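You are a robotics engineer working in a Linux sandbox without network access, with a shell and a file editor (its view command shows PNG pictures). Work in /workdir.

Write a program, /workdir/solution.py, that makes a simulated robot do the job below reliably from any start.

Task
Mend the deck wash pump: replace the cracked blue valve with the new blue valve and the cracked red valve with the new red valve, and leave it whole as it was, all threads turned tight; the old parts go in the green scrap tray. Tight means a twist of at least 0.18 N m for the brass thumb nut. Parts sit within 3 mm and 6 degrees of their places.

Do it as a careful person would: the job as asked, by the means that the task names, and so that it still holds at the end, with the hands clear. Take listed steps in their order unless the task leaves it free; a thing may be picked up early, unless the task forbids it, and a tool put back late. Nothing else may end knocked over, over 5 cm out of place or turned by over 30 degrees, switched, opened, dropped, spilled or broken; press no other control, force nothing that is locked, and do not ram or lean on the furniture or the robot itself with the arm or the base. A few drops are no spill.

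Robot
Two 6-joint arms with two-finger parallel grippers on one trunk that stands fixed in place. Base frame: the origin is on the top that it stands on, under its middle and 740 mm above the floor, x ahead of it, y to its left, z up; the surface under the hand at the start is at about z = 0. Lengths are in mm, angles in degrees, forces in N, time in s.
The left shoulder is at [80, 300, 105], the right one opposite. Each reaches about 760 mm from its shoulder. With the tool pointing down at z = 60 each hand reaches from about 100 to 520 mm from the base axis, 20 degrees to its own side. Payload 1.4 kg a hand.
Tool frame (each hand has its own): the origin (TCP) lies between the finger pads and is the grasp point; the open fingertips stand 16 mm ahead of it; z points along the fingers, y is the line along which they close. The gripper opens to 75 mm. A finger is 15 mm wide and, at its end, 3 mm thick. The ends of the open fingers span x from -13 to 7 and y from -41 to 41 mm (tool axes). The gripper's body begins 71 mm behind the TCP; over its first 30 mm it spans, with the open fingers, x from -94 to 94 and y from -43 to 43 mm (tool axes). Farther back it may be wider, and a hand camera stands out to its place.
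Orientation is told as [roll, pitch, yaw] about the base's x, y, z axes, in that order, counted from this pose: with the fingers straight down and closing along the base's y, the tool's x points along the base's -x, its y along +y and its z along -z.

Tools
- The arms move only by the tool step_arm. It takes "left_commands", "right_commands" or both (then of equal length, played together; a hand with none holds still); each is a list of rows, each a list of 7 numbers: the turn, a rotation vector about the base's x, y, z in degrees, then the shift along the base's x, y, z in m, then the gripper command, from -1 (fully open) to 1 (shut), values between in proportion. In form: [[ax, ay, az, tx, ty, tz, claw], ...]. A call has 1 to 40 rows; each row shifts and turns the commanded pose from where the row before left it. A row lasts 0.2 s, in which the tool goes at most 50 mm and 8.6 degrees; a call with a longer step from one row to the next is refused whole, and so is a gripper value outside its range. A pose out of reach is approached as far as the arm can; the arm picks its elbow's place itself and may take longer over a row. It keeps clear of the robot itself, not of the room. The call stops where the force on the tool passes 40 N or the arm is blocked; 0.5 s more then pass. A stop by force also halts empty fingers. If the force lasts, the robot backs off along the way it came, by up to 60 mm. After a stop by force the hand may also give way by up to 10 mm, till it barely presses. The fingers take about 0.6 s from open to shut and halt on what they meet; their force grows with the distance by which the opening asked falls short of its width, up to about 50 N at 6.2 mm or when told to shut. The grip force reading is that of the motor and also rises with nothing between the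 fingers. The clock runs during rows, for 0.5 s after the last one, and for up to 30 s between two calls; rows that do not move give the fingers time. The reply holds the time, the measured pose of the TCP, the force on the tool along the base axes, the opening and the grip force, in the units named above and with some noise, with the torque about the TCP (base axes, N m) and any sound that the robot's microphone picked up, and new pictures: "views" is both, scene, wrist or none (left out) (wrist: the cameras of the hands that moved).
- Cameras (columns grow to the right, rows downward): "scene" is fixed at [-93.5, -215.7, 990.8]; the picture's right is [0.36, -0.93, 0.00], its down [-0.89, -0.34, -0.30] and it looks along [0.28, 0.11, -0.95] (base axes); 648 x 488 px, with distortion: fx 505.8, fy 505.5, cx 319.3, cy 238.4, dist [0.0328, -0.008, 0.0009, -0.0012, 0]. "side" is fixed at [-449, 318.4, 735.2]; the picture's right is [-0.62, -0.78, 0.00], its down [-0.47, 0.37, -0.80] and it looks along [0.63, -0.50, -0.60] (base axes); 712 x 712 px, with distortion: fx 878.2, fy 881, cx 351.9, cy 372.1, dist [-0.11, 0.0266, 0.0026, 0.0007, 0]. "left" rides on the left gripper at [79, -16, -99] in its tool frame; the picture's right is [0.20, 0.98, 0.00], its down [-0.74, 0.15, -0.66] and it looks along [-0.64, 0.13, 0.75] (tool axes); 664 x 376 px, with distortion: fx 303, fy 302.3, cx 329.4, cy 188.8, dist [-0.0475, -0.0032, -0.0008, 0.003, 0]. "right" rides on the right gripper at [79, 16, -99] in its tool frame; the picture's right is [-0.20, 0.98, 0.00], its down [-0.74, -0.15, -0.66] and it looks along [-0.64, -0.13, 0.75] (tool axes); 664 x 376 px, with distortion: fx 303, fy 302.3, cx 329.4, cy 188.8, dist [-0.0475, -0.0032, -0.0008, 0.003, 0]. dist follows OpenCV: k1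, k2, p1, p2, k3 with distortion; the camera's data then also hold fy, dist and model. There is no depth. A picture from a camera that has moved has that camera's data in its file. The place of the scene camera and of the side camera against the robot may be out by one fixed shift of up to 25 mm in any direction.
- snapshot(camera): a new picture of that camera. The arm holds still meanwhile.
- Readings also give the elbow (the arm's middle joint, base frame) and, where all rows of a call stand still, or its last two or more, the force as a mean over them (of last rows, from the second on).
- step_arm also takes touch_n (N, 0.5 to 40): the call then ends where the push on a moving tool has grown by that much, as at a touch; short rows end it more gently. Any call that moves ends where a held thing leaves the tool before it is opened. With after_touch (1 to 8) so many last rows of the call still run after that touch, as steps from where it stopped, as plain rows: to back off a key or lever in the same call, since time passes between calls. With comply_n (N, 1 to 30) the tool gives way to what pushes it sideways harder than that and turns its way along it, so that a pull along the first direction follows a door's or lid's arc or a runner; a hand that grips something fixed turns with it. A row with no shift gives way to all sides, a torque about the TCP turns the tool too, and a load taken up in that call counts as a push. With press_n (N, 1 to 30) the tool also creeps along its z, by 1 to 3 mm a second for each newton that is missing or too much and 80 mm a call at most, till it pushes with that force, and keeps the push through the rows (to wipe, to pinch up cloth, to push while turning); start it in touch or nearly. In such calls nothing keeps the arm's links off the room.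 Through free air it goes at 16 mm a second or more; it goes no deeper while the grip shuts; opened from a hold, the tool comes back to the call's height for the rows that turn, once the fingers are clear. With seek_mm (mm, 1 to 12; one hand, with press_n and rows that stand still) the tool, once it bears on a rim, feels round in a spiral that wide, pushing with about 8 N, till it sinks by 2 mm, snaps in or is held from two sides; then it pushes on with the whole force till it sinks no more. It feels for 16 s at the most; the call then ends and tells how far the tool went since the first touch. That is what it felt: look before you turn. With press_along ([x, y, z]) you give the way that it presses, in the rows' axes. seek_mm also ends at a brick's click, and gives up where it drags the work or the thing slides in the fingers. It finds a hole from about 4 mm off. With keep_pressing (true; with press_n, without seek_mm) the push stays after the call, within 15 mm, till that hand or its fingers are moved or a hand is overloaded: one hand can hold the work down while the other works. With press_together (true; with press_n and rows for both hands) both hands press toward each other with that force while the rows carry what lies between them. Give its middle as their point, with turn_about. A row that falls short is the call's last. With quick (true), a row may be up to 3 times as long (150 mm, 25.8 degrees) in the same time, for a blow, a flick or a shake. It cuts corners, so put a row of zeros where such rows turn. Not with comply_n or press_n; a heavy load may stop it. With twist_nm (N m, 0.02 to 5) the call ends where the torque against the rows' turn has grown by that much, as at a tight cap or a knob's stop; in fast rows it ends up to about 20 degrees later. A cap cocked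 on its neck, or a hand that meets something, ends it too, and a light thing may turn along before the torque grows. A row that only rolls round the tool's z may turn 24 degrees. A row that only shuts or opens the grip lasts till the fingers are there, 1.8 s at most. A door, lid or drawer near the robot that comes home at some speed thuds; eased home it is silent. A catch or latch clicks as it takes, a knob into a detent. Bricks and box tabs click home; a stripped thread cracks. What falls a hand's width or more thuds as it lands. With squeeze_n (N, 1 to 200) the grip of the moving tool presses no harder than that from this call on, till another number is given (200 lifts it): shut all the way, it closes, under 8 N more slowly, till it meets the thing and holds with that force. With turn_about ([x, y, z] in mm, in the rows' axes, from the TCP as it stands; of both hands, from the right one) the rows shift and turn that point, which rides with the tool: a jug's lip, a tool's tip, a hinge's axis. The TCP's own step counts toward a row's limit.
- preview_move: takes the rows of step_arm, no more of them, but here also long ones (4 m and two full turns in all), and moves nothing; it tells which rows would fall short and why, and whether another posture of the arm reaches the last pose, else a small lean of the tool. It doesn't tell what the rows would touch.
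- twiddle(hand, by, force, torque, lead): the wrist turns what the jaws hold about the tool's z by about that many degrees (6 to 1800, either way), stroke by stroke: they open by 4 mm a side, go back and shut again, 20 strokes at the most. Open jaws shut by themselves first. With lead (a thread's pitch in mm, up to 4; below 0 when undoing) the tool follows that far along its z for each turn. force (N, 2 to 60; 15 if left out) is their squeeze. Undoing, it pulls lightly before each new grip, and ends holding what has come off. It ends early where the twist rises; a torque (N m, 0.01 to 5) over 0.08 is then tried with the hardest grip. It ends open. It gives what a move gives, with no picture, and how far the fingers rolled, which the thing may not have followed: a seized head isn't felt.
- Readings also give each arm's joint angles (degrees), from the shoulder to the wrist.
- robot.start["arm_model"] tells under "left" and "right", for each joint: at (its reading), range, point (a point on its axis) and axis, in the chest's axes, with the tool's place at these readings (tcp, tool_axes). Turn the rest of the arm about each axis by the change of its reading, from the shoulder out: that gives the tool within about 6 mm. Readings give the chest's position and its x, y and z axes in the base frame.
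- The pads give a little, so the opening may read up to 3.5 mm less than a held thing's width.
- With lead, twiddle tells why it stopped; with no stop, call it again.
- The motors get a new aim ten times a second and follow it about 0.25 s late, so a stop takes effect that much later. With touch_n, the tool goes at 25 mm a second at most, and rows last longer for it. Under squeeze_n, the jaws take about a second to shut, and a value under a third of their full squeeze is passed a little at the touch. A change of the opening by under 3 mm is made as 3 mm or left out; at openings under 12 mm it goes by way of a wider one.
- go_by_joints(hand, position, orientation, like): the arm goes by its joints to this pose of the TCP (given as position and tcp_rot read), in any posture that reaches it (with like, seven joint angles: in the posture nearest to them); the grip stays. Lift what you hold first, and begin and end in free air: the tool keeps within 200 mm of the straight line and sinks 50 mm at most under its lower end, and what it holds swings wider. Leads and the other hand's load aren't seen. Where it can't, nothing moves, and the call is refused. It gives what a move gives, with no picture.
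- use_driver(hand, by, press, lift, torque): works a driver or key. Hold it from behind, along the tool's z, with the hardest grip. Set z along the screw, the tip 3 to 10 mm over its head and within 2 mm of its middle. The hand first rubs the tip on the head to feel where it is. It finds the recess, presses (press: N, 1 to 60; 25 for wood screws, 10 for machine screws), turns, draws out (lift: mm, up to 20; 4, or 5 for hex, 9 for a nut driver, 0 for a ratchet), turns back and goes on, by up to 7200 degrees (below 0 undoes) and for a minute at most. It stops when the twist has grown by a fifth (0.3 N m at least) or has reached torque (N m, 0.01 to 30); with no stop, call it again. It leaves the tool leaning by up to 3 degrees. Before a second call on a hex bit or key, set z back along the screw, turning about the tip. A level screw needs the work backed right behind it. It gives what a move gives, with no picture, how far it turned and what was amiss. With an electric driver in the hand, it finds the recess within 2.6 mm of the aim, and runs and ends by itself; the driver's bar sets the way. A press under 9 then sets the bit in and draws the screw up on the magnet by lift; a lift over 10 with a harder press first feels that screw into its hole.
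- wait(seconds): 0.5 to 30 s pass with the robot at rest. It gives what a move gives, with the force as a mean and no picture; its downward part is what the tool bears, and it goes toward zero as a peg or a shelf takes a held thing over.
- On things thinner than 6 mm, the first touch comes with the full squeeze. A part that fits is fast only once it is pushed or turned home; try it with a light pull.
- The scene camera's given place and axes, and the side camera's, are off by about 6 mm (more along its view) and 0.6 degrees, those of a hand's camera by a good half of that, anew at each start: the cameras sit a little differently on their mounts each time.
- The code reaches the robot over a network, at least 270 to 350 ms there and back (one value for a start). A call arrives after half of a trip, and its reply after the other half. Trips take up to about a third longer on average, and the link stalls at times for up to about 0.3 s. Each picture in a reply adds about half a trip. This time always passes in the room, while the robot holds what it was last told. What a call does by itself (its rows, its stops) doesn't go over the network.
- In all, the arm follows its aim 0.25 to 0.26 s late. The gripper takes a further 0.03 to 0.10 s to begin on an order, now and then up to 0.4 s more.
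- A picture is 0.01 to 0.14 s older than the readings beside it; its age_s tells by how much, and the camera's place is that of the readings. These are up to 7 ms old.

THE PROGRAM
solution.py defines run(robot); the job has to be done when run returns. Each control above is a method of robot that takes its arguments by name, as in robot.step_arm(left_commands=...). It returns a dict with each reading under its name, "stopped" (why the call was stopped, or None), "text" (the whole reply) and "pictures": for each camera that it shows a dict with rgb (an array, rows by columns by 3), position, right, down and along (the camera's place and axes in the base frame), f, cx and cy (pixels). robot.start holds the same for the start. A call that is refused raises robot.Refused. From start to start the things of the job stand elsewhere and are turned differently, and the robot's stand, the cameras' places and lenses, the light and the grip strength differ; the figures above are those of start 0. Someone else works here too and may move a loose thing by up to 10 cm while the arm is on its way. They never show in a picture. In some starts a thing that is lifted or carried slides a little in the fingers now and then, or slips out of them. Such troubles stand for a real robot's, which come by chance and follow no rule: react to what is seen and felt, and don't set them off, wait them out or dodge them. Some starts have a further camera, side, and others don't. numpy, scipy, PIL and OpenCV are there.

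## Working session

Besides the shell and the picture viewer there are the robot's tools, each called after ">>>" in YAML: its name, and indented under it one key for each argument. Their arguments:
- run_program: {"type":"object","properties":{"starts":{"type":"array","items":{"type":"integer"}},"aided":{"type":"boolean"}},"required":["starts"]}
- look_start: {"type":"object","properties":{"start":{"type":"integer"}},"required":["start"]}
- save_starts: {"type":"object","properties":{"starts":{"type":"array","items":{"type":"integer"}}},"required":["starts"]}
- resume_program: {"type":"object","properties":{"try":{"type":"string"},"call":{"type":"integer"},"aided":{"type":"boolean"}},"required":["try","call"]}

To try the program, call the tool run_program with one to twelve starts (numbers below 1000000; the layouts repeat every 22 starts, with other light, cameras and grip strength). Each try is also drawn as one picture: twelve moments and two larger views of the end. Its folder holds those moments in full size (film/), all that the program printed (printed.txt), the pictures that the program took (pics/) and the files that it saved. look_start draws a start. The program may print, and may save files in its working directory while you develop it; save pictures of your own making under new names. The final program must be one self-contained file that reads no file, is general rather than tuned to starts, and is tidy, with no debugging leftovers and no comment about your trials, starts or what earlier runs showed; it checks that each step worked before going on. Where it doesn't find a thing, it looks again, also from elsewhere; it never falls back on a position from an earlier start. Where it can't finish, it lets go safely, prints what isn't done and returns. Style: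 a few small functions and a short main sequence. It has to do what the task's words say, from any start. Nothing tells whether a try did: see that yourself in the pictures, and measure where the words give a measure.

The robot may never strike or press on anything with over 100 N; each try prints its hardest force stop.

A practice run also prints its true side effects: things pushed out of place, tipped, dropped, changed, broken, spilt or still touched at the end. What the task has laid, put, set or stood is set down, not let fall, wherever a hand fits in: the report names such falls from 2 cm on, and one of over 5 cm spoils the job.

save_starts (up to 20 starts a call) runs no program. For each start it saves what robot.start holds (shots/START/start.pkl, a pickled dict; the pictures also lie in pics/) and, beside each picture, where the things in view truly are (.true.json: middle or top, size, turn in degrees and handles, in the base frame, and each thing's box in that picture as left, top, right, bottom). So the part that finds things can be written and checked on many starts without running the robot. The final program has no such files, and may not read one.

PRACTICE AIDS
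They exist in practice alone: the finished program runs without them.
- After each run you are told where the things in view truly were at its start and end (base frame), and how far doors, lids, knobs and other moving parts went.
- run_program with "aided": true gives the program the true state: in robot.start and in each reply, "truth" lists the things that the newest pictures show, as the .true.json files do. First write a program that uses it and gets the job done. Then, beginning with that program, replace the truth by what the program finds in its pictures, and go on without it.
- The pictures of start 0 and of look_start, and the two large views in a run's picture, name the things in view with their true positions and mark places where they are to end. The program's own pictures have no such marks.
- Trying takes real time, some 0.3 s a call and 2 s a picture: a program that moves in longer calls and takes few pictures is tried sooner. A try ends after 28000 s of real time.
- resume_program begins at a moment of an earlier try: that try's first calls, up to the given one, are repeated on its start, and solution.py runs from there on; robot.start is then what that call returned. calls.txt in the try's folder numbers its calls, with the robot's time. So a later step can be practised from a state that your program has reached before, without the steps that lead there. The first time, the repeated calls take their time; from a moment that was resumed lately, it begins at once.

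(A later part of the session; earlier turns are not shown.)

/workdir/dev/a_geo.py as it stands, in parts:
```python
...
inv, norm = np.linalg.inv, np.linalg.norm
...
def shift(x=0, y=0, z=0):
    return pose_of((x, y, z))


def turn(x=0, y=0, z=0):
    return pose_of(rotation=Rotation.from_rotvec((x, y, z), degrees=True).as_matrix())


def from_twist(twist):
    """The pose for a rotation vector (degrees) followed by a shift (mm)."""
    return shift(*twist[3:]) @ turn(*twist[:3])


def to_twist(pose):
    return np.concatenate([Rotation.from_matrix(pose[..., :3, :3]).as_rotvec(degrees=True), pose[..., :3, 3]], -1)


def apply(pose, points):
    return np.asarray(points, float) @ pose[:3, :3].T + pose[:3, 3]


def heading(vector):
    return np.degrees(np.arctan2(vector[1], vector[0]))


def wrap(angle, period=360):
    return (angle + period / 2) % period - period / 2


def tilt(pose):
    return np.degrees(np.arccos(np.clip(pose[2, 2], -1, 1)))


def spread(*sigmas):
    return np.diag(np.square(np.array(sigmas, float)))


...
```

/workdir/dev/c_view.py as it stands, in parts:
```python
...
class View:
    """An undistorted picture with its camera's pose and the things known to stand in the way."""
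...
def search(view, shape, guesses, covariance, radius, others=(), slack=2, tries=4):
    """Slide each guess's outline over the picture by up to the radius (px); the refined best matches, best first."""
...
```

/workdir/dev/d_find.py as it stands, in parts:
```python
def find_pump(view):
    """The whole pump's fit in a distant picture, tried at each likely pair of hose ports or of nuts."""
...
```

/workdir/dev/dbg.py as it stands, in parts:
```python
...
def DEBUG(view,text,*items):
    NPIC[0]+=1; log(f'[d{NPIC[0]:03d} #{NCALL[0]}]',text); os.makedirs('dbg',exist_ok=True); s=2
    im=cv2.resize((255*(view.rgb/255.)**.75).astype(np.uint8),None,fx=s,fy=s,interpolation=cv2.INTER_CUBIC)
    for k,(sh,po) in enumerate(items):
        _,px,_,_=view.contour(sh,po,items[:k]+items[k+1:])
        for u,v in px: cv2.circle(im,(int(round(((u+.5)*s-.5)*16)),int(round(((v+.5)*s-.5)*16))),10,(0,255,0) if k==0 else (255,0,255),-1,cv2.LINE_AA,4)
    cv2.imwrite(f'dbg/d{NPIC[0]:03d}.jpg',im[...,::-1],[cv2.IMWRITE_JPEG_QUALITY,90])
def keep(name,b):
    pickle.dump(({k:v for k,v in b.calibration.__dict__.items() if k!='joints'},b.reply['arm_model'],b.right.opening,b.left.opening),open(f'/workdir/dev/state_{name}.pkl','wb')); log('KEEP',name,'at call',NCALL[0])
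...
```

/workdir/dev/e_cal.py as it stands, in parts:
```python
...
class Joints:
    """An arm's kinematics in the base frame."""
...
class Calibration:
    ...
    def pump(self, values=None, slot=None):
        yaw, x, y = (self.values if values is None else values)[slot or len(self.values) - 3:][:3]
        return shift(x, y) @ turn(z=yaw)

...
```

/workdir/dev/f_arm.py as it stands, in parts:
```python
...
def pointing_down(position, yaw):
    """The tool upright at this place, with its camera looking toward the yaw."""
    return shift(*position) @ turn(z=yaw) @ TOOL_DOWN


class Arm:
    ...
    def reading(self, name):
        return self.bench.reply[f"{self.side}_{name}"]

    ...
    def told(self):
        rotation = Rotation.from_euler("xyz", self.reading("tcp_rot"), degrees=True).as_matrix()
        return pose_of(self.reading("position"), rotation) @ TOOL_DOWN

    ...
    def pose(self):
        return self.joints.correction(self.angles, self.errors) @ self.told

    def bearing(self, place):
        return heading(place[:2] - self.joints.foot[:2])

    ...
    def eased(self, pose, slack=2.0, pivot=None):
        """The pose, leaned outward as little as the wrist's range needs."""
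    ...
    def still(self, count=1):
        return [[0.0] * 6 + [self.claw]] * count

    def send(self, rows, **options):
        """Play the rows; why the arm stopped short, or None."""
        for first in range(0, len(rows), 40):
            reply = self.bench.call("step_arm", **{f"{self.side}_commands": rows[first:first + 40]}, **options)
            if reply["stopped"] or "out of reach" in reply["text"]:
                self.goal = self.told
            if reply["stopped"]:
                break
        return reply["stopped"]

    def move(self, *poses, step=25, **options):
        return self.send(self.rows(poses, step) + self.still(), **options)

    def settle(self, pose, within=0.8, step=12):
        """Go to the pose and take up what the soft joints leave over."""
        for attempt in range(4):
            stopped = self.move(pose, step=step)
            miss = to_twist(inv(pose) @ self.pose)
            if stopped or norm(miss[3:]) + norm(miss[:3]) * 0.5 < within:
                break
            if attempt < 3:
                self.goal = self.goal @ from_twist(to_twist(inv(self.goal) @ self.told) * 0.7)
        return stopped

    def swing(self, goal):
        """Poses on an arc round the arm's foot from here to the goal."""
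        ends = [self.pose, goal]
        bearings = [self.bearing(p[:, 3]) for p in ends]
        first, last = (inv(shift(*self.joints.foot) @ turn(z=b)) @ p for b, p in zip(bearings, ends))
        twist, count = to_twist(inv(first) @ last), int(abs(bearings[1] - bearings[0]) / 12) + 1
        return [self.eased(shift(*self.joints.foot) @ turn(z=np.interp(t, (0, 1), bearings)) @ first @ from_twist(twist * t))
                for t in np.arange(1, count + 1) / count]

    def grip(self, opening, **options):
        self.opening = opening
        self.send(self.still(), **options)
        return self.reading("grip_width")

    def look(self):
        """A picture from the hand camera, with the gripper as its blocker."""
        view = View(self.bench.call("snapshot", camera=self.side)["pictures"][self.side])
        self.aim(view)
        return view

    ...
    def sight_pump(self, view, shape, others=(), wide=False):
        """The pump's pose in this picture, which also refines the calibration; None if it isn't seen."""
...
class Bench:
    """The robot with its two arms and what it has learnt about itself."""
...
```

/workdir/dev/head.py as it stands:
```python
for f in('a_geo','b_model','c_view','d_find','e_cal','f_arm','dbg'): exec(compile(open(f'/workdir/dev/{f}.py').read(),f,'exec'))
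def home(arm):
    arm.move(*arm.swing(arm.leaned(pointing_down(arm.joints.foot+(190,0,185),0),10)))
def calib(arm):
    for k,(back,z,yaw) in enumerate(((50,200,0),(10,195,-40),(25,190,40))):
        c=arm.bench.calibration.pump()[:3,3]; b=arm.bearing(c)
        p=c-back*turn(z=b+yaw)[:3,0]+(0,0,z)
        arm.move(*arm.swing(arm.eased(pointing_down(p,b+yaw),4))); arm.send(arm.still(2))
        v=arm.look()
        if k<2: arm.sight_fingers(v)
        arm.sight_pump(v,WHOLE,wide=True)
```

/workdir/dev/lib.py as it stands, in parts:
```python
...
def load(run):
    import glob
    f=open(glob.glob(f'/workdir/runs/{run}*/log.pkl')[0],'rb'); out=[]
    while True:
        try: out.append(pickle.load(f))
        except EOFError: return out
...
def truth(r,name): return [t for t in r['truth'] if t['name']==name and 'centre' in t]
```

```bash
cd /workdir; python3 - <<'E'
import pickle,json,glob,numpy as np
exec(open('dev/a_geo.py').read());exec(open('dev/e_cal.py').read())
np.set_printoptions(precision=1,suppress=True,linewidth=200)
s=pickle.load(open('shots/1/start.pkl','rb')); m=s['arm_model']['right']
J=Joints(m,np.array(s['chest position']))
print(apply(inv(J.tool),np.array(m['point'])+s['chest position'])); print(np.array(m['axis'])@J.tool[:3,:3])
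for k in range(22):
    T=[]
    for f in glob.glob(f'shots/{k}/pics/*scene.true.json'): T=json.load(open(f))
    T=T if isinstance(T,list) else T.get('things',T)
    d={}
    for t in T:
        if 'centre' in t: d.setdefault(t['name'],t)
    P=d['deck wash pump']; P=shift(*d['black pump head']['centre'][:2])@turn(z=P['yaw'])
    rn,ln=apply(P,[(58,0,0),(-58,0,0)])
    L=d.get('pump leaflet'); Lp=shift(*L['centre'][:2])@turn(z=L['yaw'])
    g=lambda n:(np.array(d[n]['centre'][:2]) if n in d else None)
    print(k,'pump',P[:2,3],round(heading(P[:,0])),'rR %.0f rL %.0f'%(norm(rn[:2]-(60,-300)),norm(ln[:2]-(60,300))),'o %.0f %.0f'%(norm(rn),norm(ln)),'nuts in leaf',apply(inv(Lp),[rn,ln])[:,1],'tray',g('green scrap tray'),d['green scrap tray']['yaw'] if 'green scrap tray' in d else '','inleaf',apply(inv(Lp),[*g('green scrap tray'),0])[:2] if 'green scrap tray' in d else '','B',g('new blue valve'),'R',g('new red valve'))
E
```

```text
[[ 338.    -3.8   66.8]
 [ 318.    -3.4   26. ]
 [ 318.    -3.4   26. ]
 [ 206.7   -1.6 -213.5]
 [ -44.1    0.3 -240.3]
 [ -83.5    0.3 -166.2]
 [ -44.     0.  -131. ]]
[[-0.  0. -1.]
 [ 0.  1.  0.]
 [ 0.  0.  0.]
 [ 0.  1.  0.]
 [ 0.  1.  0.]
 [ 1. -0. -0.]
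 [ 0.  0.  1.]]
0 pump [201. -50.] -107 rR 231 rL 334 o 212 218 nuts in leaf [-278.6 -217.1] tray [ 241. -246.] -71.0 inleaf [  97. -260.] B [   1. -126.] R [ 63. -74.]
1 pump [166. -21.] -89 rR 246 rL 283 o 185 169 nuts in leaf [-324.3 -334.4] tray [ 203. -257.] -94.0 inleaf [ 267.9 -276. ] B [  55. -108.] R [ 166. -163.]
2 pump [168.  -9.] -108 rR 252 rL 283 o 163 192 nuts in leaf [-239.8 -181.8] tray [ 181. -183.] -90.0 inleaf [  39.2 -234.3] B [   6. -152.] R [  94. -155.]
3 pump [148. -24.] -103 rR 232 rL 286 o 157 164 nuts in leaf [-334.  -300.1] tray [ 233. -264.] -73.0 inleaf [  91.9 -249. ] B [  30. -169.] R [ 125. -158.]
4 pump [170. -39.] -84 rR 234 rL 300 o 201 165 nuts in leaf [-319.7 -349.8] tray [ 296. -231.] -94.0 inleaf [ 172.3 -180.3] B [ 176. -230.] R [ 127. -169.]
5 pump [161.  17.] -108 rR 275 rL 257 o 148 193 nuts in leaf [-307.5 -266. ] tray [ 227. -192.] -94.0 inleaf [ 238.2 -231.8] B [ 51. -96.] R [ 100. -109.]
6 pump [168. -17.] -96 rR 247 rL 283 o 178 179 nuts in leaf [-242.7 -212.7] tray [ 166. -237.] -89.0 inleaf [ 139.4 -264.1] B [ -92. -104.] R [  76. -133.]
7 pump [162. -32.] -96 rR 231 rL 295 o 180 170 nuts in leaf [-291.1 -272.9] tray [ 217. -227.] -110.0 inleaf [ 170.8 -237.3] B [  10. -167.] R [  95. -164.]
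8 pump [189. -38.] -67 rR 258 rL 304 o 231 167 nuts in leaf [-244.6 -286.2] tray [ 250. -219.] -78.0 inleaf [ 246.8 -210.7] B [ 61. -87.] R [  99. -190.]
9 pump [165. -13.] -93 rR 251 rL 277 o 177 174 nuts in leaf [-281.1 -285.2] tray [ 217. -203.] -72.0 inleaf [ 275.8 -214.8] B [   6. -154.] R [ 118. -123.]
10 pump [178.  15.] -123 rR 280 rL 280 o 150 219 nuts in leaf [-321.9 -276.6] tray [ 254. -235.] -87.0 inleaf [ 125.3 -181. ] B [  -5. -163.] R [  69. -124.]
11 pump [158. -47.] -103 rR 214 rL 311 o 178 171 nuts in leaf [-339.2 -329.1] tray [ 221. -246.] -103.0 inleaf [ 289.8 -244. ] B [ 49. -79.] R [  87. -175.]
12 pump [157. -37.] -85 rR 229 rL 294 o 188 153 nuts in leaf [-228.7 -226.7] tray [ 177. -218.] -88.0 inleaf [ 243.6 -226.7] B [  -1. -150.] R [  75. -167.]
13 pump [165. -41.] -110 rR 222 rL 313 o 174 185 nuts in leaf [-294.8 -268.7] tray [ 217. -242.] -96.0 inleaf [ 228.8 -205.7] B [  49. -168.] R [ 40. -70.]
14 pump [149. -14.] -74 rR 253 rL 268 o 179 139 nuts in leaf [-275.2 -313. ] tray [ 243. -200.] -91.0 inleaf [ 110.1 -190.5] B [  81. -139.] R [ 108. -183.]
15 pump [155. -18.] -88 rR 244 rL 276 o 174 158 nuts in leaf [-303.6 -341.3] tray [ 221. -180.] -56.0 inleaf [ 240.5 -212. ] B [ 117. -250.] R [  27. -167.]
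16 pump [175.  -3.] -71 rR 277 rL 266 o 202 164 nuts in leaf [-285. -317.] tray [ 206. -212.] -84.0 inleaf [  87.4 -281. ] B [ -22. -182.] R [  68. -149.]
17 pump [142. -38.] -107 rR 217 rL 299 o 156 160 nuts in leaf [-250.2 -258.3] tray [ 204. -217.] -96.0 inleaf [ 333.5 -132.3] B [-70. -85.] R [  30. -135.]
18 pump [142. -10.] -70 rR 257 rL 263 o 174 130 nuts in leaf [-285.1 -307.2] tray [ 215. -205.] -73.0 inleaf [ 156.1 -254.6] B [-18. -84.] R [  59. -154.]
19 pump [154. -47.] -73 rR 227 rL 302 o 199 137 nuts in leaf [-231.4 -271. ] tray [ 181. -258.] -106.0 inleaf [ 269.5 -213.2] B [ -61. -136.] R [  46. -176.]
20 pump [145. -28.] -106 rR 227 rL 290 o 154 163 nuts in leaf [-301.9 -256.5] tray [ 195. -213.] -87.0 inleaf [ 190.7 -252.1] B [ -46. -161.] R [  98. -152.]
21 pump [152. -24.] -98 rR 234 rL 285 o 165 164 nuts in leaf [-287.1 -291.2] tray [ 209. -256.] -101.0 inleaf [ 329.5 -192.7] B [  13. -188.] R [ 120. -224.]
```

```bash
cd /workdir; python3 - <<'E'
s=open('dev/f_arm.py').read()
a=s.index("    def settle("); b=s.index("    def swing(")
s=s[:a]+'''    def rebase(self, share=1.0):
        """In free air, let the next rows also take up this share of what the soft joints have left over."""
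        self.goal = self.goal @ from_twist(to_twist(inv(self.goal) @ self.told) * share)

    def settle(self, pose, within=0.9, step=12):
        """Go to the pose through free air, as closely as the joints' friction lets."""
        for _ in range(3):
            stopped = self.move(pose, step=step)
            miss = to_twist(inv(pose) @ self.pose)
            miss = norm(miss[3:]) + norm(miss[:3]) * 0.5
            self.rebase(1 if miss > 2.5 else 0.6)
            if stopped or miss < within:
                break
        return stopped

'''+s[b:]
open('dev/f_arm.py','w').write(s)
E
cat > dev/x_nut.py <<'E'
SWEEP=120
def over_stud(arm, x, z, roll=0):
    place = apply(arm.bench.calibration.pump(), (x, 0, z))
    return arm.eased(pointing_down(place, arm.bearing(place) + roll), 1, place - 8 * UP)
def arc(arm, x, heights, rolls):
    count = int(abs(rolls[1] - rolls[0]) / 22) + 1
    return arm.rows([over_stud(arm, x, np.interp(t, np.linspace(0, 1, len(heights)), heights), np.interp(t, (0, 1), rolls))
                     for t in np.arange(1, count + 1) / count], turning=24)
def approach(arm,x):
    arm.opening=38
    arm.move(*arm.swing(over_stud(arm,x,175)))
    arm.rebase()
    arm.move(over_stud(arm,x,160)); arm.sight_pump(arm.look(),WHOLE if x>0 else COVERED); arm.rebase()
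    arm.send(arc(arm,x,(160,152),(0,-SWEEP))+arm.still()); arm.sight_pump(arm.look(),COVERED); arm.rebase()
    arm.settle(over_stud(arm,x,141.5,-SWEEP))
def unscrew(arm,x,strokes=14):
    z=141.5
    for i in range(strokes):
        arm.opening=0
        pull=3.5 if i>=7 else 0
        arm.send(arm.still()+arc(arm,x,(z,z+.3+pull,z+.67+pull),(-SWEEP,SWEEP))+arm.still(),squeeze_n=25); z+=.67
        log('stroke',i,'up',arm.pose[2,3]-z)
        if i==0: arm.sight_pump(arm.look(),COVERED)
        if pull and arm.reading('ft_force')[2]>-3.5:
            arm.move(over_stud(arm,x,z+pull+3,SWEEP),step=1.6); log('  up',arm.pose[2,3]-z)
            if arm.reading('ft_force')[2]>-5: return z
        rows=arm.rows([over_stud(arm,x,z,SWEEP)])+arm.still() if pull else []
        arm.opening=36
        arm.send(rows+arm.still()+arc(arm,x,(z,z),(SWEEP,-SWEEP))+arm.still())
        arm.goal[2,3]=arm.told[2,3]
        arm.rebase(.3)
def held_nut(a,tag):
    v=a.look(); P=a.sight_pump(v,COVERED)
    g=inv(P)@a.pose
    f=search(v,NUT,[P@shift(*g[:2,3],g[2,3]-19+z) for z in (-2,0,2)],spread(3,3,1,2,2,3),4,[(COVERED,P)])[0]
    DEBUG(v,f'{tag} nut {to_twist(inv(P)@f.pose)} {f.share:.2f} tool {to_twist(inv(P)@a.pose@TOOL_DOWN)}',(NUT,f.pose))
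    return f.pose
def park(arm,x,z,spot):
    arm.move(over_stud(arm,x,z+10,SWEEP),step=4)
    arm.send(arc(arm,x,(z+10,z+10),(SWEEP,0))+arm.still()); arm.rebase()
    held=inv(arm.pose)@held_nut(arm,'lifted')
    out=over_stud(arm,x*1.8,z+12)
    arm.move(out,step=12)
    up=shift(*spot,0)@turn(z=arm.bearing(np.array(spot)))
    want=pointing_down((*spot,0),arm.bearing(np.array(spot)))@held
    nutp=shift(*spot,0)@turn(z=heading(want[:,0]))
    tool=nutp@inv(held)
    arm.move(*arm.swing(shift(z=110)@tool)); arm.rebase()
    arm.settle(shift(z=8)@tool,within=2); arm.look()
    log('touch',arm.move(shift(z=-4)@tool,step=1.5,touch_n=4),(arm.pose@held)[:3,3])
    arm.send(arm.still(2)); log((arm.pose@held)[:3,3])
    arm.grip(45); arm.look(); arm.rebase()
    arm.move(shift(z=30)@tool); arm.look()
    arm.move(shift(z=120)@tool); arm.look()
E
cat > solution.py <<'E'
exec(open('/workdir/dev/head.py').read()); exec(open('/workdir/dev/x_nut.py').read())
def torque(b):
    a=b.right; x=58
    approach(a,x); unscrew(a,x,2); z=142.5
    a.send(arc(a,x,(z,z),(-SWEEP,SWEEP))+a.still())
    for sq,tw in((25,.15),(25,.15),(25,.15)):
        a.opening=0
        st=a.send(a.still()+arc(a,x,(z,z-.6),(SWEEP,-SWEEP))+a.still(),squeeze_n=sq,twist_nm=tw); z-=.5
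        r=wrap(heading(-a.pose[:,0])-a.bearing(a.pose[:,3])); log('roll',r,st)
        a.opening=36
        if st: break
        a.send(a.still()+arc(a,x,(z,z),(-SWEEP,SWEEP))+a.still())
    a.send(a.still(3)); a.rebase(); a.send(arc(a,x,(z,z),(r,100))+a.still(3)); r=100
    for sq in (10,15,25,40):
        a.grip(0,squeeze_n=sq); a.look()
        for k in range(7):
            a.send(arc(a,x,(z,z),(r,r-5))+a.still(2)); r-=5
            log('sq',sq,'cmd',r,'is',wrap(heading(-a.pose[:,0])-a.bearing(a.pose[:,3])))
        a.sight_pump(a.look(),COVERED); a.grip(36); a.send(a.still(2))
def run(robot):
    robot=Rec(robot)
    b=Bench(robot,find_pump(View(robot.start['pictures']['scene'])).pose)
    c=lib.truth(robot.start,'deck wash pump')[0]['centre']
    home(b.right); home(b.left)
    if abs(c[0]-164)<1.5: calib(b.right); return torque(b)
    calib(b.left); home(b.left); calib(b.right)
    for a,x,spot in((b.right,58,(250,-385)),(b.left,-58,(150,170))):
        approach(a,x); z=unscrew(a,x); park(a,x,z,spot); home(a)
    keep('h%d'%c[0],b)
    a=b.left; k=b.calibration.pump()[:3,3]
    top=a.eased(pointing_down(k+(0,0,180),a.bearing(k)),1.5); log('lean',tilt(top@TOOL_DOWN))
    a.opening=52
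    a.move(*a.swing(top)); a.rebase(); a.sight_pump(a.look(),COVERED)
    k=b.calibration.pump()[:3,3]; top[:2,3]=k[:2]
    a.settle(shift(z=-38.5)@top); a.look()
    a.grip(0,squeeze_n=40); a.look()
    for dz in(-30,-15,0): a.move(shift(z=dz)@top,step=3); a.look()
    spot=np.array([260,200,0.]); 
    rot=shift(*spot)@turn(z=a.bearing(spot)-a.bearing(k))@shift(*-k)
    a.move(*a.swing(rot@top),step=15); a.rebase(); a.look()
    a.settle(shift(z=-130)@rot@top,within=2)
    log('touch',a.move(shift(z=-145)@rot@top,step=1.5,touch_n=5),a.pose[:3,3])
    a.grip(60); a.look(); a.rebase(); a.move(shift(z=-90)@rot@top); a.look(); a.move(shift(z=-30)@rot@top); a.look(); home(a)
    keep('v%d'%c[0],b)
    a=b.right; a.opening=75; P=b.calibration.pump()
    def view(target,back,z,yaw):
        bb=a.bearing(target)+yaw
        a.move(*a.swing(a.eased(pointing_down(target*(1,1,0)-back*turn(z=bb)[:3,0]+(0,0,z),bb),3))); a.rebase(); return a.look()
    for x,back,z,yaw in((0,30,175,0),(23,0,150,0),(23,0,150,-60),(-23,0,150,-60),(-23,0,150,0),(-23,0,150,50),(23,0,150,70),(0,-10,165,-100)):
        a.sight_pump(view(apply(P,(x,0,0)),back,z,yaw),BODY)
    T=lambda n:np.array([t for t in robot.start['truth'] if t['name']==n and 'centre' in t][0]['centre'])
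    view(T('green scrap tray'),20,170,0)
    for z,yaw in((120,0),(80,-50),(80,50)): view(T('green scrap tray'),10,z,yaw)
    view(T('new red valve'),0,170,0)
    for z,yaw in((100,0),(60,0),(45,30)): view(T('new red valve'),0,z,yaw)
    view(T('new red valve'),0,150,0)
E
```

```text
(no output)
```

>>> run_program:
  starts: [1,0,3,16]
  aided: true

```text
start 1: the program crashed; ended at 27 s after 15 calls; force stops 0; side effects: none; picture: runs/010_start1/film.png
truly, at the start (base frame, mm): deck wash pump middle [164.0, -21.0, 65.0], turned -89.0 degrees; new blue valve middle [55.0, -108.0, 13.0], turned -88.0 degrees; new red valve middle [166.0, -163.0, 13.0], turned -82.0 degrees; black pump head middle [166.0, -21.0, 120.0], turned -89.0 degrees; brass thumb nut middle [165.0, 37.0, 130.0], turned -89.0 degrees; brass thumb nut middle [168.0, -79.0, 130.0], turned -89.0 degrees; green scrap tray top [203.0, -257.0, 4.0], turned 86.0 degrees; green scrap tray middle [203.0, -257.0, 13.0], turned -94.0 degrees; brown plug middle [342.0, -523.0, 7.0], turned 0.0 degrees; purple plug middle [256.0, -523.0, 7.0], turned 0.0 degrees; orange plug middle [299.0, -547.0, 7.0], turned 0.0 degrees; pump leaflet middle [497.0, -9.0, 133.0], turned -94.0 degrees; grey plug middle [213.0, -547.0, 7.0], turned 0.0 degrees
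truly, at the end (base frame, mm): deck wash pump middle [164.0, -21.0, 65.0], turned -89.0 degrees; new blue valve middle [55.0, -108.0, 13.0], turned -88.0 degrees; new red valve middle [166.0, -163.0, 13.0], turned -82.0 degrees; black pump head middle [166.0, -21.0, 120.0], turned -89.0 degrees; brass thumb nut middle [165.0, 37.0, 130.0], turned -89.0 degrees; brass thumb nut middle [168.0, -79.0, 130.0], turned -89.0 degrees; green scrap tray top [203.0, -257.0, 4.0], turned 86.0 degrees; green scrap tray middle [203.0, -257.0, 13.0], turned -94.0 degrees; pump leaflet middle [497.0, -9.0, 133.0], turned -94.0 degrees
Traceback (most recent call last):
  File "solution.py", line 25, in run
    if abs(c[0]-164)<1.5: calib(b.right); return torque(b)
                                                 ~~~~~~^^^
  File "solution.py", line 4, in torque
    approach(a,x); unscrew(a,x,2); z=142.5
    ~~~~~~~~^^^^^
  File "<string>", line 14, in approach
  File "f_arm", line 84, in send
  File "f_arm", line 171, in call
  File "dbg", line 11, in f
Refused: row 1 steps farther than a row can; nothing moved

start 0: the program crashed; ended at 50 s after 25 calls; force stops 0; side effects: none; picture: runs/010_start0/film.png
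truly, at the start (base frame, mm): deck wash pump middle [199.0, -50.0, 65.0], turned -107.0 degrees; new blue valve middle [1.0, -126.0, 13.0], turned -89.0 degrees; new red valve middle [63.0, -74.0, 13.0], turned -58.0 degrees; black pump head middle [201.0, -50.0, 120.0], turned -107.0 degrees; brass thumb nut middle [218.0, 5.0, 130.0], turned -107.0 degrees; brass thumb nut middle [184.0, -106.0, 130.0], turned -107.0 degrees; green scrap tray top [241.0, -246.0, 4.0], turned 109.0 degrees; green scrap tray middle [241.0, -246.0, 13.0], turned -71.0 degrees; pump leaflet middle [467.0, -85.0, 133.0], turned -75.0 degrees; brown plug middle [342.0, -523.0, 7.0], turned 0.0 degrees; purple plug middle [256.0, -523.0, 7.0], turned 0.0 degrees; orange plug middle [299.0, -547.0, 7.0], turned 0.0 degrees; grey plug middle [213.0, -547.0, 7.0], turned 0.0 degrees
truly, at the end (base frame, mm): deck wash pump middle [199.0, -50.0, 65.0], turned -107.0 degrees; new blue valve middle [1.0, -126.0, 13.0], turned -89.0 degrees; new red valve middle [63.0, -74.0, 13.0], turned -58.0 degrees; black pump head middle [201.0, -50.0, 120.0], turned -107.0 degrees; brass thumb nut middle [218.0, 5.0, 130.0], turned -107.0 degrees; brass thumb nut middle [184.0, -106.0, 130.0], turned -107.0 degrees; green scrap tray top [241.0, -246.0, 4.0], turned 109.0 degrees; green scrap tray middle [241.0, -246.0, 13.0], turned -71.0 degrees; pump leaflet middle [467.0, -85.0, 133.0], turned -75.0 degrees; purple plug middle [256.0, -523.0, 7.0], turned 0.0 degrees
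Traceback (most recent call last):
  File "solution.py", line 28, in run
    approach(a,x); z=unscrew(a,x); park(a,x,z,spot); home(a)
    ~~~~~~~~^^^^^
  File "<string>", line 14, in approach
  File "f_arm", line 84, in send
  File "f_arm", line 171, in call
  File "dbg", line 11, in f
Refused: row 1 steps farther than a row can; nothing moved

start 3: the program crashed; ended at 49 s after 25 calls; force stops 0; side effects: none; picture: runs/010_start3/film.png
truly, at the start (base frame, mm): deck wash pump middle [145.0, -24.0, 65.0], turned -103.0 degrees; new blue valve middle [30.0, -169.0, 13.0], turned -84.0 degrees; new red valve middle [125.0, -158.0, 13.0], turned -57.0 degrees; black pump head middle [148.0, -24.0, 120.0], turned -103.0 degrees; brass thumb nut middle [160.0, 32.0, 130.0], turned -103.0 degrees; brass thumb nut middle [135.0, -81.0, 130.0], turned -103.0 degrees; green scrap tray top [233.0, -264.0, 4.0], turned 107.0 degrees; green scrap tray middle [233.0, -264.0, 13.0], turned -73.0 degrees; pump leaflet middle [475.0, -155.0, 133.0], turned -86.0 degrees; brown plug middle [342.0, -523.0, 7.0], turned 0.0 degrees; purple plug middle [256.0, -523.0, 7.0], turned 0.0 degrees; orange plug middle [299.0, -547.0, 7.0], turned 0.0 degrees; grey plug middle [213.0, -547.0, 7.0], turned 0.0 degrees
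truly, at the end (base frame, mm): deck wash pump middle [145.0, -24.0, 65.0], turned -103.0 degrees; new blue valve middle [30.0, -169.0, 13.0], turned -84.0 degrees; new red valve middle [125.0, -158.0, 13.0], turned -57.0 degrees; black pump head middle [148.0, -24.0, 120.0], turned -103.0 degrees; brass thumb nut middle [160.0, 32.0, 130.0], turned -103.0 degrees; brass thumb nut middle [135.0, -81.0, 130.0], turned -103.0 degrees; green scrap tray top [233.0, -264.0, 4.0], turned 107.0 degrees; green scrap tray middle [233.0, -264.0, 13.0], turned -73.0 degrees; pump leaflet middle [475.0, -155.0, 133.0], turned -86.0 degrees
Traceback (most recent call last):
  File "solution.py", line 28, in run
    approach(a,x); z=unscrew(a,x); park(a,x,z,spot); home(a)
    ~~~~~~~~^^^^^
  File "<string>", line 14, in approach
  File "f_arm", line 84, in send
  File "f_arm", line 171, in call
  File "dbg", line 11, in f
Refused: row 1 steps farther than a row can; nothing moved

start 16: the program crashed; ended at 50 s after 25 calls; force stops 0; side effects: none; picture: runs/010_start16/film.png
truly, at the start (base frame, mm): deck wash pump middle [173.0, -3.0, 65.0], turned -71.0 degrees; new blue valve middle [-22.0, -182.0, 13.0], turned -124.0 degrees; new red valve middle [68.0, -149.0, 13.0], turned -94.0 degrees; black pump head middle [175.0, -3.0, 120.0], turned -71.0 degrees; brass thumb nut middle [157.0, 52.0, 130.0], turned -71.0 degrees; brass thumb nut middle [194.0, -58.0, 130.0], turned -71.0 degrees; green scrap tray top [206.0, -212.0, 4.0], turned 96.0 degrees; pump leaflet middle [482.0, -110.0, 133.0], turned -87.0 degrees; green scrap tray middle [206.0, -212.0, 13.0], turned -84.0 degrees; brown plug middle [342.0, -523.0, 7.0], turned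 0.0 degrees; purple plug middle [256.0, -523.0, 7.0], turned 0.0 degrees; orange plug middle [299.0, -547.0, 7.0], turned 0.0 degrees; grey plug middle [213.0, -547.0, 7.0], turned 0.0 degrees
truly, at the end (base frame, mm): deck wash pump middle [173.0, -3.0, 65.0], turned -71.0 degrees; new blue valve middle [-22.0, -182.0, 13.0], turned -124.0 degrees; new red valve middle [68.0, -149.0, 13.0], turned -94.0 degrees; black pump head middle [175.0, -3.0, 120.0], turned -71.0 degrees; brass thumb nut middle [157.0, 52.0, 130.0], turned -71.0 degrees; brass thumb nut middle [194.0, -58.0, 130.0], turned -71.0 degrees; green scrap tray top [206.0, -212.0, 4.0], turned 96.0 degrees; green scrap tray middle [206.0, -212.0, 13.0], turned -84.0 degrees; pump leaflet middle [482.0, -110.0, 133.0], turned -87.0 degrees
Traceback (most recent call last):
  File "solution.py", line 28, in run
    approach(a,x); z=unscrew(a,x); park(a,x,z,spot); home(a)
    ~~~~~~~~^^^^^
  File "<string>", line 14, in approach
  File "f_arm", line 84, in send
  File "f_arm", line 171, in call
  File "dbg", line 11, in f
Refused: row 1 steps farther than a row can; nothing moved
```

```bash
cd /workdir; tail -n 95 runs/010_start1/out.txt | cut -c1-170 | grep -v '^\[d' | sed 's/step_ar //; s/q4 [0-9.]* //' 
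```

```text
  #1 r  t3.2 p[253.7, -298.5, 184.2] F[1.0, 0.3, 0.5] Mz 0.02 w75.0/0.0  
  #2 l  t5.6 p[251.8, 301.7, 183.1] F[-0.1, 0.3, -0.2] Mz -0.03 w75.0/0.0  
  #3 r  t9.1 p[138.7, -71.5, 201.9] F[-1.2, -1.2, -1.4] Mz -0.01 w75.0/0.2  
  #4 r  t10.3 p[138.7, -71.4, 201.9] F[0.3, -1.0, -1.1] Mz -0.01 w75.0/0.1  
  #6 r  t14.2 p[154.9, -29.7, 198.7] F[0.0, -1.9, 0.1] Mz -0.01 w75.0/0.1  
  #7 r  t15.4 p[154.9, -29.6, 198.7] F[-0.8, 0.0, -0.5] Mz -0.01 w75.0/0.0  
  #9 r  t20.1 p[179.4, -49.6, 190.0] F[0.6, 0.4, 0.6] Mz 0.0 w75.0/0.1  
  #10 r  t21.3 p[179.4, -49.6, 190.0] F[0.5, 0.8, 0.4] Mz -0.02 w75.0/0.1  
  #12 r  t24.7 p[173.7, -84.2, 178.5] F[0.3, 0.8, 1.7] Mz 0.01 w38.0/0.1  
  #13 r  t25.9 p[173.0, -84.8, 165.2] F[0.5, 0.2, 1.0] Mz -0.01 w38.0/0.1  
```

```bash
cd /workdir; python3 - <<'E'
s=open('dev/f_arm.py').read()
s=s.replace('''        for first in range(0, len(rows), 40):
''','''        if max(norm(row[:3]) for row in rows) > 8.5:
            options["quick"] = True
        for first in range(0, len(rows), 40):
''')
open('dev/f_arm.py','w').write(s)
E
```

```text
(no output)
```

>>> run_program:
  starts: [1,0,16]
  aided: true

```text
start 1: the program ran to its end; ended at 138 s after 80 calls; force stops 0; side effects: none; picture: runs/011_start1/film.png
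truly, at the start (base frame, mm): deck wash pump middle [164.0, -21.0, 65.0], turned -89.0 degrees; new blue valve middle [55.0, -108.0, 13.0], turned -88.0 degrees; new red valve middle [166.0, -163.0, 13.0], turned -82.0 degrees; black pump head middle [166.0, -21.0, 120.0], turned -89.0 degrees; brass thumb nut middle [165.0, 37.0, 130.0], turned -89.0 degrees; brass thumb nut middle [168.0, -79.0, 130.0], turned -89.0 degrees; green scrap tray top [203.0, -257.0, 4.0], turned 86.0 degrees; green scrap tray middle [203.0, -257.0, 13.0], turned -94.0 degrees; brown plug middle [342.0, -523.0, 7.0], turned 0.0 degrees; purple plug middle [256.0, -523.0, 7.0], turned 0.0 degrees; orange plug middle [299.0, -547.0, 7.0], turned 0.0 degrees; pump leaflet middle [497.0, -9.0, 133.0], turned -94.0 degrees; grey plug middle [213.0, -547.0, 7.0], turned 0.0 degrees
truly, at the end (base frame, mm): deck wash pump middle [164.0, -21.0, 65.0], turned -89.0 degrees; new blue valve middle [55.0, -108.0, 13.0], turned -88.0 degrees; new red valve middle [166.0, -163.0, 13.0], turned -82.0 degrees; black pump head middle [166.0, -20.0, 120.0], turned -89.0 degrees; brass thumb nut middle [165.0, 37.0, 130.0], turned -89.0 degrees; brass thumb nut middle [168.0, -79.0, 129.0], turned -174.0 degrees; green scrap tray top [203.0, -257.0, 4.0], turned 86.0 degrees; green scrap tray middle [203.0, -257.0, 13.0], turned -94.0 degrees; pump leaflet middle [497.0, -9.0, 133.0], turned -94.0 degrees

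start 0: the program ran to its end; ended at 364 s after 171 calls; force stops 0; side effects: none; picture: runs/011_start0/film.png
truly, at the start (base frame, mm): deck wash pump middle [199.0, -50.0, 65.0], turned -107.0 degrees; new blue valve middle [1.0, -126.0, 13.0], turned -89.0 degrees; new red valve middle [63.0, -74.0, 13.0], turned -58.0 degrees; black pump head middle [201.0, -50.0, 120.0], turned -107.0 degrees; brass thumb nut middle [218.0, 5.0, 130.0], turned -107.0 degrees; brass thumb nut middle [184.0, -106.0, 130.0], turned -107.0 degrees; green scrap tray top [241.0, -246.0, 4.0], turned 109.0 degrees; green scrap tray middle [241.0, -246.0, 13.0], turned -71.0 degrees; pump leaflet middle [467.0, -85.0, 133.0], turned -75.0 degrees; brown plug middle [342.0, -523.0, 7.0], turned 0.0 degrees; purple plug middle [256.0, -523.0, 7.0], turned 0.0 degrees; orange plug middle [299.0, -547.0, 7.0], turned 0.0 degrees; grey plug middle [213.0, -547.0, 7.0], turned 0.0 degrees
truly, at the end (base frame, mm): deck wash pump middle [198.0, -50.0, 65.0], turned -107.0 degrees; new blue valve middle [1.0, -126.0, 13.0], turned -89.0 degrees; new red valve middle [63.0, -74.0, 13.0], turned -58.0 degrees; black pump head middle [248.0, 208.0, 20.0], turned -63.0 degrees; brass thumb nut middle [144.0, 138.0, 8.0], turned -120.0 degrees; brass thumb nut middle [255.0, -384.0, 8.0], turned 39.0 degrees; cracked blue valve middle [207.0, -29.0, 103.0], turned -107.0 degrees; cracked red valve middle [194.0, -73.0, 103.0], turned -107.0 degrees; green scrap tray top [241.0, -246.0, 4.0], turned 109.0 degrees; green scrap tray middle [241.0, -246.0, 13.0], turned -71.0 degrees; pump leaflet middle [467.0, -85.0, 133.0], turned -75.0 degrees

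start 16: the program ran to its end; ended at 355 s after 170 calls; force stops 0; side effects: none; picture: runs/011_start16/film.png
truly, at the start (base frame, mm): deck wash pump middle [173.0, -3.0, 65.0], turned -71.0 degrees; new blue valve middle [-22.0, -182.0, 13.0], turned -124.0 degrees; new red valve middle [68.0, -149.0, 13.0], turned -94.0 degrees; black pump head middle [175.0, -3.0, 120.0], turned -71.0 degrees; brass thumb nut middle [157.0, 52.0, 130.0], turned -71.0 degrees; brass thumb nut middle [194.0, -58.0, 130.0], turned -71.0 degrees; green scrap tray top [206.0, -212.0, 4.0], turned 96.0 degrees; pump leaflet middle [482.0, -110.0, 133.0], turned -87.0 degrees; green scrap tray middle [206.0, -212.0, 13.0], turned -84.0 degrees; brown plug middle [342.0, -523.0, 7.0], turned 0.0 degrees; purple plug middle [256.0, -523.0, 7.0], turned 0.0 degrees; orange plug middle [299.0, -547.0, 7.0], turned 0.0 degrees; grey plug middle [213.0, -547.0, 7.0], turned 0.0 degrees
truly, at the end (base frame, mm): deck wash pump middle [174.0, -3.0, 65.0], turned -71.0 degrees; new blue valve middle [-22.0, -182.0, 13.0], turned -124.0 degrees; new red valve middle [68.0, -149.0, 13.0], turned -94.0 degrees; black pump head middle [252.0, 200.0, 20.0], turned -28.0 degrees; brass thumb nut middle [141.0, 168.0, 8.0], turned 154.0 degrees; brass thumb nut middle [256.0, -379.0, 8.0], turned 72.0 degrees; cracked blue valve middle [169.0, 19.0, 103.0], turned -71.0 degrees; cracked red valve middle [184.0, -24.0, 103.0], turned -70.0 degrees; green scrap tray top [206.0, -212.0, 4.0], turned 96.0 degrees; green scrap tray middle [206.0, -212.0, 13.0], turned -84.0 degrees; pump leaflet middle [482.0, -110.0, 133.0], turned -87.0 degrees; purple plug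 middle [256.0, -523.0, 7.0], turned 0.0 degrees; grey plug middle [213.0, -547.0, 7.0], turned 0.0 degrees
```

```bash
cd /workdir; tail -n +14 runs/011_start1/out.txt | cut -c1-170 | grep -v '^\[d' | sed 's/step_ar //; s/q4 [0-9.]* //' 
```

```text
  #15 r {'quick': True} t28.7 p[167.5, -81.7, 151.8] F[0.4, 0.9, -0.3] Mz -0.01 w38.0/0.1  
  #17 r  t30.7 p[165.6, -84.8, 142.3] F[-0.7, -0.1, -0.2] Mz 0.01 w38.0/0.1  
  #18 r  t31.9 p[168.5, -83.1, 143.2] F[0.5, 0.6, 0.7] Mz -0.02 w38.0/0.1  
  #19 r  t33.1 p[167.5, -82.6, 143.2] F[0.9, 0.7, -0.5] Mz -0.02 w38.0/0.1  
  #20 r {'squeeze_n': 25, 'quick': True} t37.2 p[171.2, -81.8, 141.9] F[1.2, 1.1, 4.3] Mz 0.0 w26.3/25.6  
stroke 0 up 1.0265744905336476
  #22 r {'quick': True} t41.6 p[167.1, -82.7, 144.8] F[0.5, 1.2, 0.9] Mz 0.0 w36.1/0.0  
  #23 r {'squeeze_n': 25, 'quick': True} t45.6 p[171.4, -82.2, 142.4] F[-1.0, 0.8, 6.1] Mz -0.03 w26.9/20.9  
stroke 1 up 0.8469907204809601
  #24 r {'quick': True} t49.3 p[166.4, -83.5, 144.6] F[1.9, 1.2, 1.4] Mz 0.0 w35.9/0.1  
  #25 r {'quick': True} t52.5 p[170.1, -81.9, 140.3] F[-0.4, 2.0, 1.1] Mz -0.02 w35.9/0.1  
  #26 r {'squeeze_n': 25, 'twist_nm': 0.15, 'quick': True} t56.4 p[167.3, -83.8, 142.0] F[1.3, 1.2, 0.4] Mz 0.02 w26.7/26.5  
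roll -119.69040996083797 None
  #27 r {'quick': True} t60.2 p[170.1, -81.2, 139.8] F[-0.5, 0.9, -0.4] Mz -0.02 w35.8/0.0  
  #28 r {'squeeze_n': 25, 'twist_nm': 0.15, 'quick': True} t65.3 p[167.8, -84.1, 141.6] F[1.3, 0.5, -0.6] Mz 0.11 w26.1/21.4  
roll -118.86825244486825 None
  #29 r {'quick': True} t68.7 p[169.0, -82.3, 138.6] F[-0.4, 0.6, 0.5] Mz -0.02 w36.1/0.0  
  #30 r {'squeeze_n': 25, 'twist_nm': 0.15, 'quick': True} t71.1 p[170.3, -81.6, 139.3] F[-1.2, 1.2, 3.0] Mz -0.15 w27.0/26.6 stopped in row 3 (right hand
roll 87.88795934666166 stopped in row 3 (right hand): the torque grew by the amount asked; the commanded pose is now the measured one
  #31 r  t72.7 p[170.1, -81.5, 139.3] F[-0.5, 0.6, 0.3] Mz -0.02 w36.0/0.0  
  #32 r {'quick': True} t74.4 p[172.5, -81.6, 139.7] F[0.2, 0.8, 0.9] Mz 0.02 w36.0/0.1  
  #33 r {'squeeze_n': 10} t76.0 p[172.2, -82.8, 139.7] F[1.2, 1.1, 1.0] Mz 0.06 w26.5/13.3  
  #35 r  t77.9 p[172.2, -82.6, 139.8] F[-0.7, -0.6, 0.0] Mz 0.15 w26.5/13.2  
sq 10 cmd 95 is 96.67170020647956
  #36 r  t79.3 p[172.4, -82.7, 139.8] F[-0.1, -0.7, -0.8] Mz 0.15 w26.5/13.3  
sq 10 cmd 90 is 91.97892152056409
  #37 r  t80.8 p[172.6, -82.8, 139.9] F[-1.1, -0.8, 1.1] Mz 0.16 w26.5/13.7  
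sq 10 cmd 85 is 87.08324661577728
  #38 r  t82.2 p[172.7, -83.1, 140.0] F[-0.1, -0.5, -0.4] Mz 0.22 w26.7/13.8  
sq 10 cmd 80 is 82.37942306409394
  #39 r  t84.2 p[173.0, -83.0, 140.1] F[0.2, -0.9, 0.0] Mz 0.19 w26.8/11.2  
sq 10 cmd 75 is 76.98695771469488
  #40 r  t85.6 p[173.3, -83.4, 140.5] F[-0.5, -0.3, -0.7] Mz 0.19 w27.0/13.0  
sq 10 cmd 70 is 72.36503769634186
  #41 r  t87.6 p[172.6, -83.1, 140.9] F[1.4, -0.2, -0.2] Mz 0.09 w27.4/10.1  
sq 10 cmd 65 is 66.6373593787535
  #43 r  t89.5 p[172.3, -83.3, 141.3] F[0.4, 0.9, 0.0] Mz -0.01 w36.4/0.0  
  #44 r  t90.8 p[172.3, -83.3, 141.3] F[0.6, 0.2, -0.8] Mz 0.05 w36.4/0.0  
  #45 r {'squeeze_n': 15} t92.4 p[173.3, -83.3, 141.5] F[-0.5, 0.8, 1.7] Mz 0.07 w27.3/12.9  
  #47 r  t94.3 p[172.6, -82.9, 141.4] F[0.8, -1.6, -0.2] Mz 0.07 w27.3/12.7  
sq 15 cmd 60 is 61.581545493250246
  #48 r  t95.7 p[173.0, -83.2, 141.7] F[-0.2, -0.8, 0.4] Mz 0.1 w27.2/11.5  
sq 15 cmd 55 is 56.68362358522381
  #49 r  t97.1 p[173.0, -83.4, 141.8] F[0.7, -1.7, 0.5] Mz 0.01 w26.8/10.7  
sq 15 cmd 50 is 51.47156304526965
  #50 r  t99.0 p[172.9, -82.8, 141.7] F[-1.2, -0.9, -0.2] Mz 0.08 w26.3/14.3  
sq 15 cmd 45 is 46.16332323215573
  #51 r  t100.5 p[173.0, -82.4, 142.1] F[-0.1, 1.4, 2.8] Mz 0.19 w26.3/14.6  
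sq 15 cmd 40 is 41.93616417379448
  #52 r  t101.9 p[173.2, -82.7, 142.0] F[-1.4, -0.2, 0.4] Mz 0.2 w26.3/15.2  
sq 15 cmd 35 is 37.10262557922789
  #53 r  t103.3 p[173.2, -83.0, 142.1] F[-0.6, 0.1, 0.3] Mz 0.23 w26.7/16.3  
sq 15 cmd 30 is 32.29485877762306
  #55 r  t105.2 p[173.3, -83.6, 142.0] F[0.3, 0.6, 1.1] Mz 0.03 w36.7/0.0  
  #56 r  t106.5 p[173.3, -83.6, 141.9] F[0.0, 0.2, -0.2] Mz 0.04 w36.7/0.1  
  #57 r {'squeeze_n': 25} t108.1 p[172.8, -84.0, 141.6] F[-0.7, -1.2, -0.3] Mz 0.09 w26.7/21.1  
  #59 r  t110.0 p[172.9, -84.1, 141.6] F[1.2, -1.2, -0.1] Mz 0.18 w26.9/21.6  
sq 25 cmd 25 is 27.51358007168531
  #60 r  t111.6 p[173.1, -84.4, 142.0] F[-1.0, -0.5, -0.7] Mz 0.18 w27.0/22.2  
sq 25 cmd 20 is 22.286275337011716
  #61 r  t113.0 p[172.8, -84.1, 142.1] F[0.9, 1.4, 1.8] Mz 0.12 w27.0/23.1  
sq 25 cmd 15 is 16.891396184250596
  #62 r  t114.5 p[172.8, -83.8, 142.5] F[-1.4, -1.3, 0.3] Mz 0.12 w26.9/21.9  
sq 25 cmd 10 is 11.669457786145273
  #63 r  t116.4 p[172.8, -83.5, 142.3] F[-0.6, 0.9, 0.1] Mz 0.03 w26.3/25.5  
sq 25 cmd 5 is 6.145011257870408
  #64 r  t117.8 p[172.9, -83.6, 142.5] F[-0.2, -0.2, 0.2] Mz 0.25 w26.1/23.9  
sq 25 cmd 0 is 2.1973457335332682
  #65 r  t119.2 p[173.1, -83.5, 142.4] F[-0.5, 0.2, 1.7] Mz 0.28 w26.0/24.2  
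sq 25 cmd -5 is -2.352198383559653
  #67 r  t121.2 p[172.4, -83.2, 142.3] F[0.4, 0.9, 0.3] Mz 0.04 w36.0/0.1  
  #68 r  t122.5 p[172.4, -83.2, 142.3] F[-0.3, 0.9, 0.8] Mz 0.02 w36.0/0.1  
  #69 r {'squeeze_n': 40} t123.8 p[172.7, -83.7, 142.3] F[-1.5, -0.8, -0.7] Mz 0.1 w25.9/35.9  
  #71 r  t125.7 p[173.0, -83.9, 142.5] F[0.6, 2.1, 2.4] Mz 0.29 w25.9/35.9  
sq 40 cmd -10 is -7.309520949486711
  #72 r  t127.1 p[172.9, -84.1, 142.7] F[-0.2, 2.8, 0.2] Mz 0.35 w25.9/36.3  
sq 40 cmd -15 is -11.873174265487108
  #73 r  t128.6 p[172.7, -84.4, 142.5] F[0.3, 3.0, 2.6] Mz 0.39 w26.0/36.8  
sq 40 cmd -20 is -16.557552413314028
  #74 r  t130.5 p[172.9, -84.6, 142.7] F[-0.3, 3.3, 3.0] Mz 0.43 w26.1/32.7  
sq 40 cmd -25 is -21.555009526091766
  #75 r  t131.9 p[172.7, -84.6, 142.9] F[-0.6, 1.0, -0.4] Mz 0.43 w26.4/34.1  
sq 40 cmd -30 is -26.164712938860248
  #76 r  t133.3 p[172.4, -84.9, 143.1] F[-0.6, 2.3, 0.2] Mz 0.39 w26.8/36.4  
sq 40 cmd -35 is -31.63747032767273
  #77 r  t134.8 p[172.1, -84.7, 142.9] F[0.7, 1.2, 0.2] Mz 0.32 w27.0/33.8  
sq 40 cmd -40 is -37.06525005159892
  #79 r  t136.9 p[171.6, -84.3, 143.1] F[-0.4, 0.0, -0.8] Mz 0.07 w36.0/0.0  
  #80 r  t138.1 p[171.6, -84.2, 143.1] F[-0.3, 0.5, 0.2] Mz -0.01 w36.0/0.1  
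```

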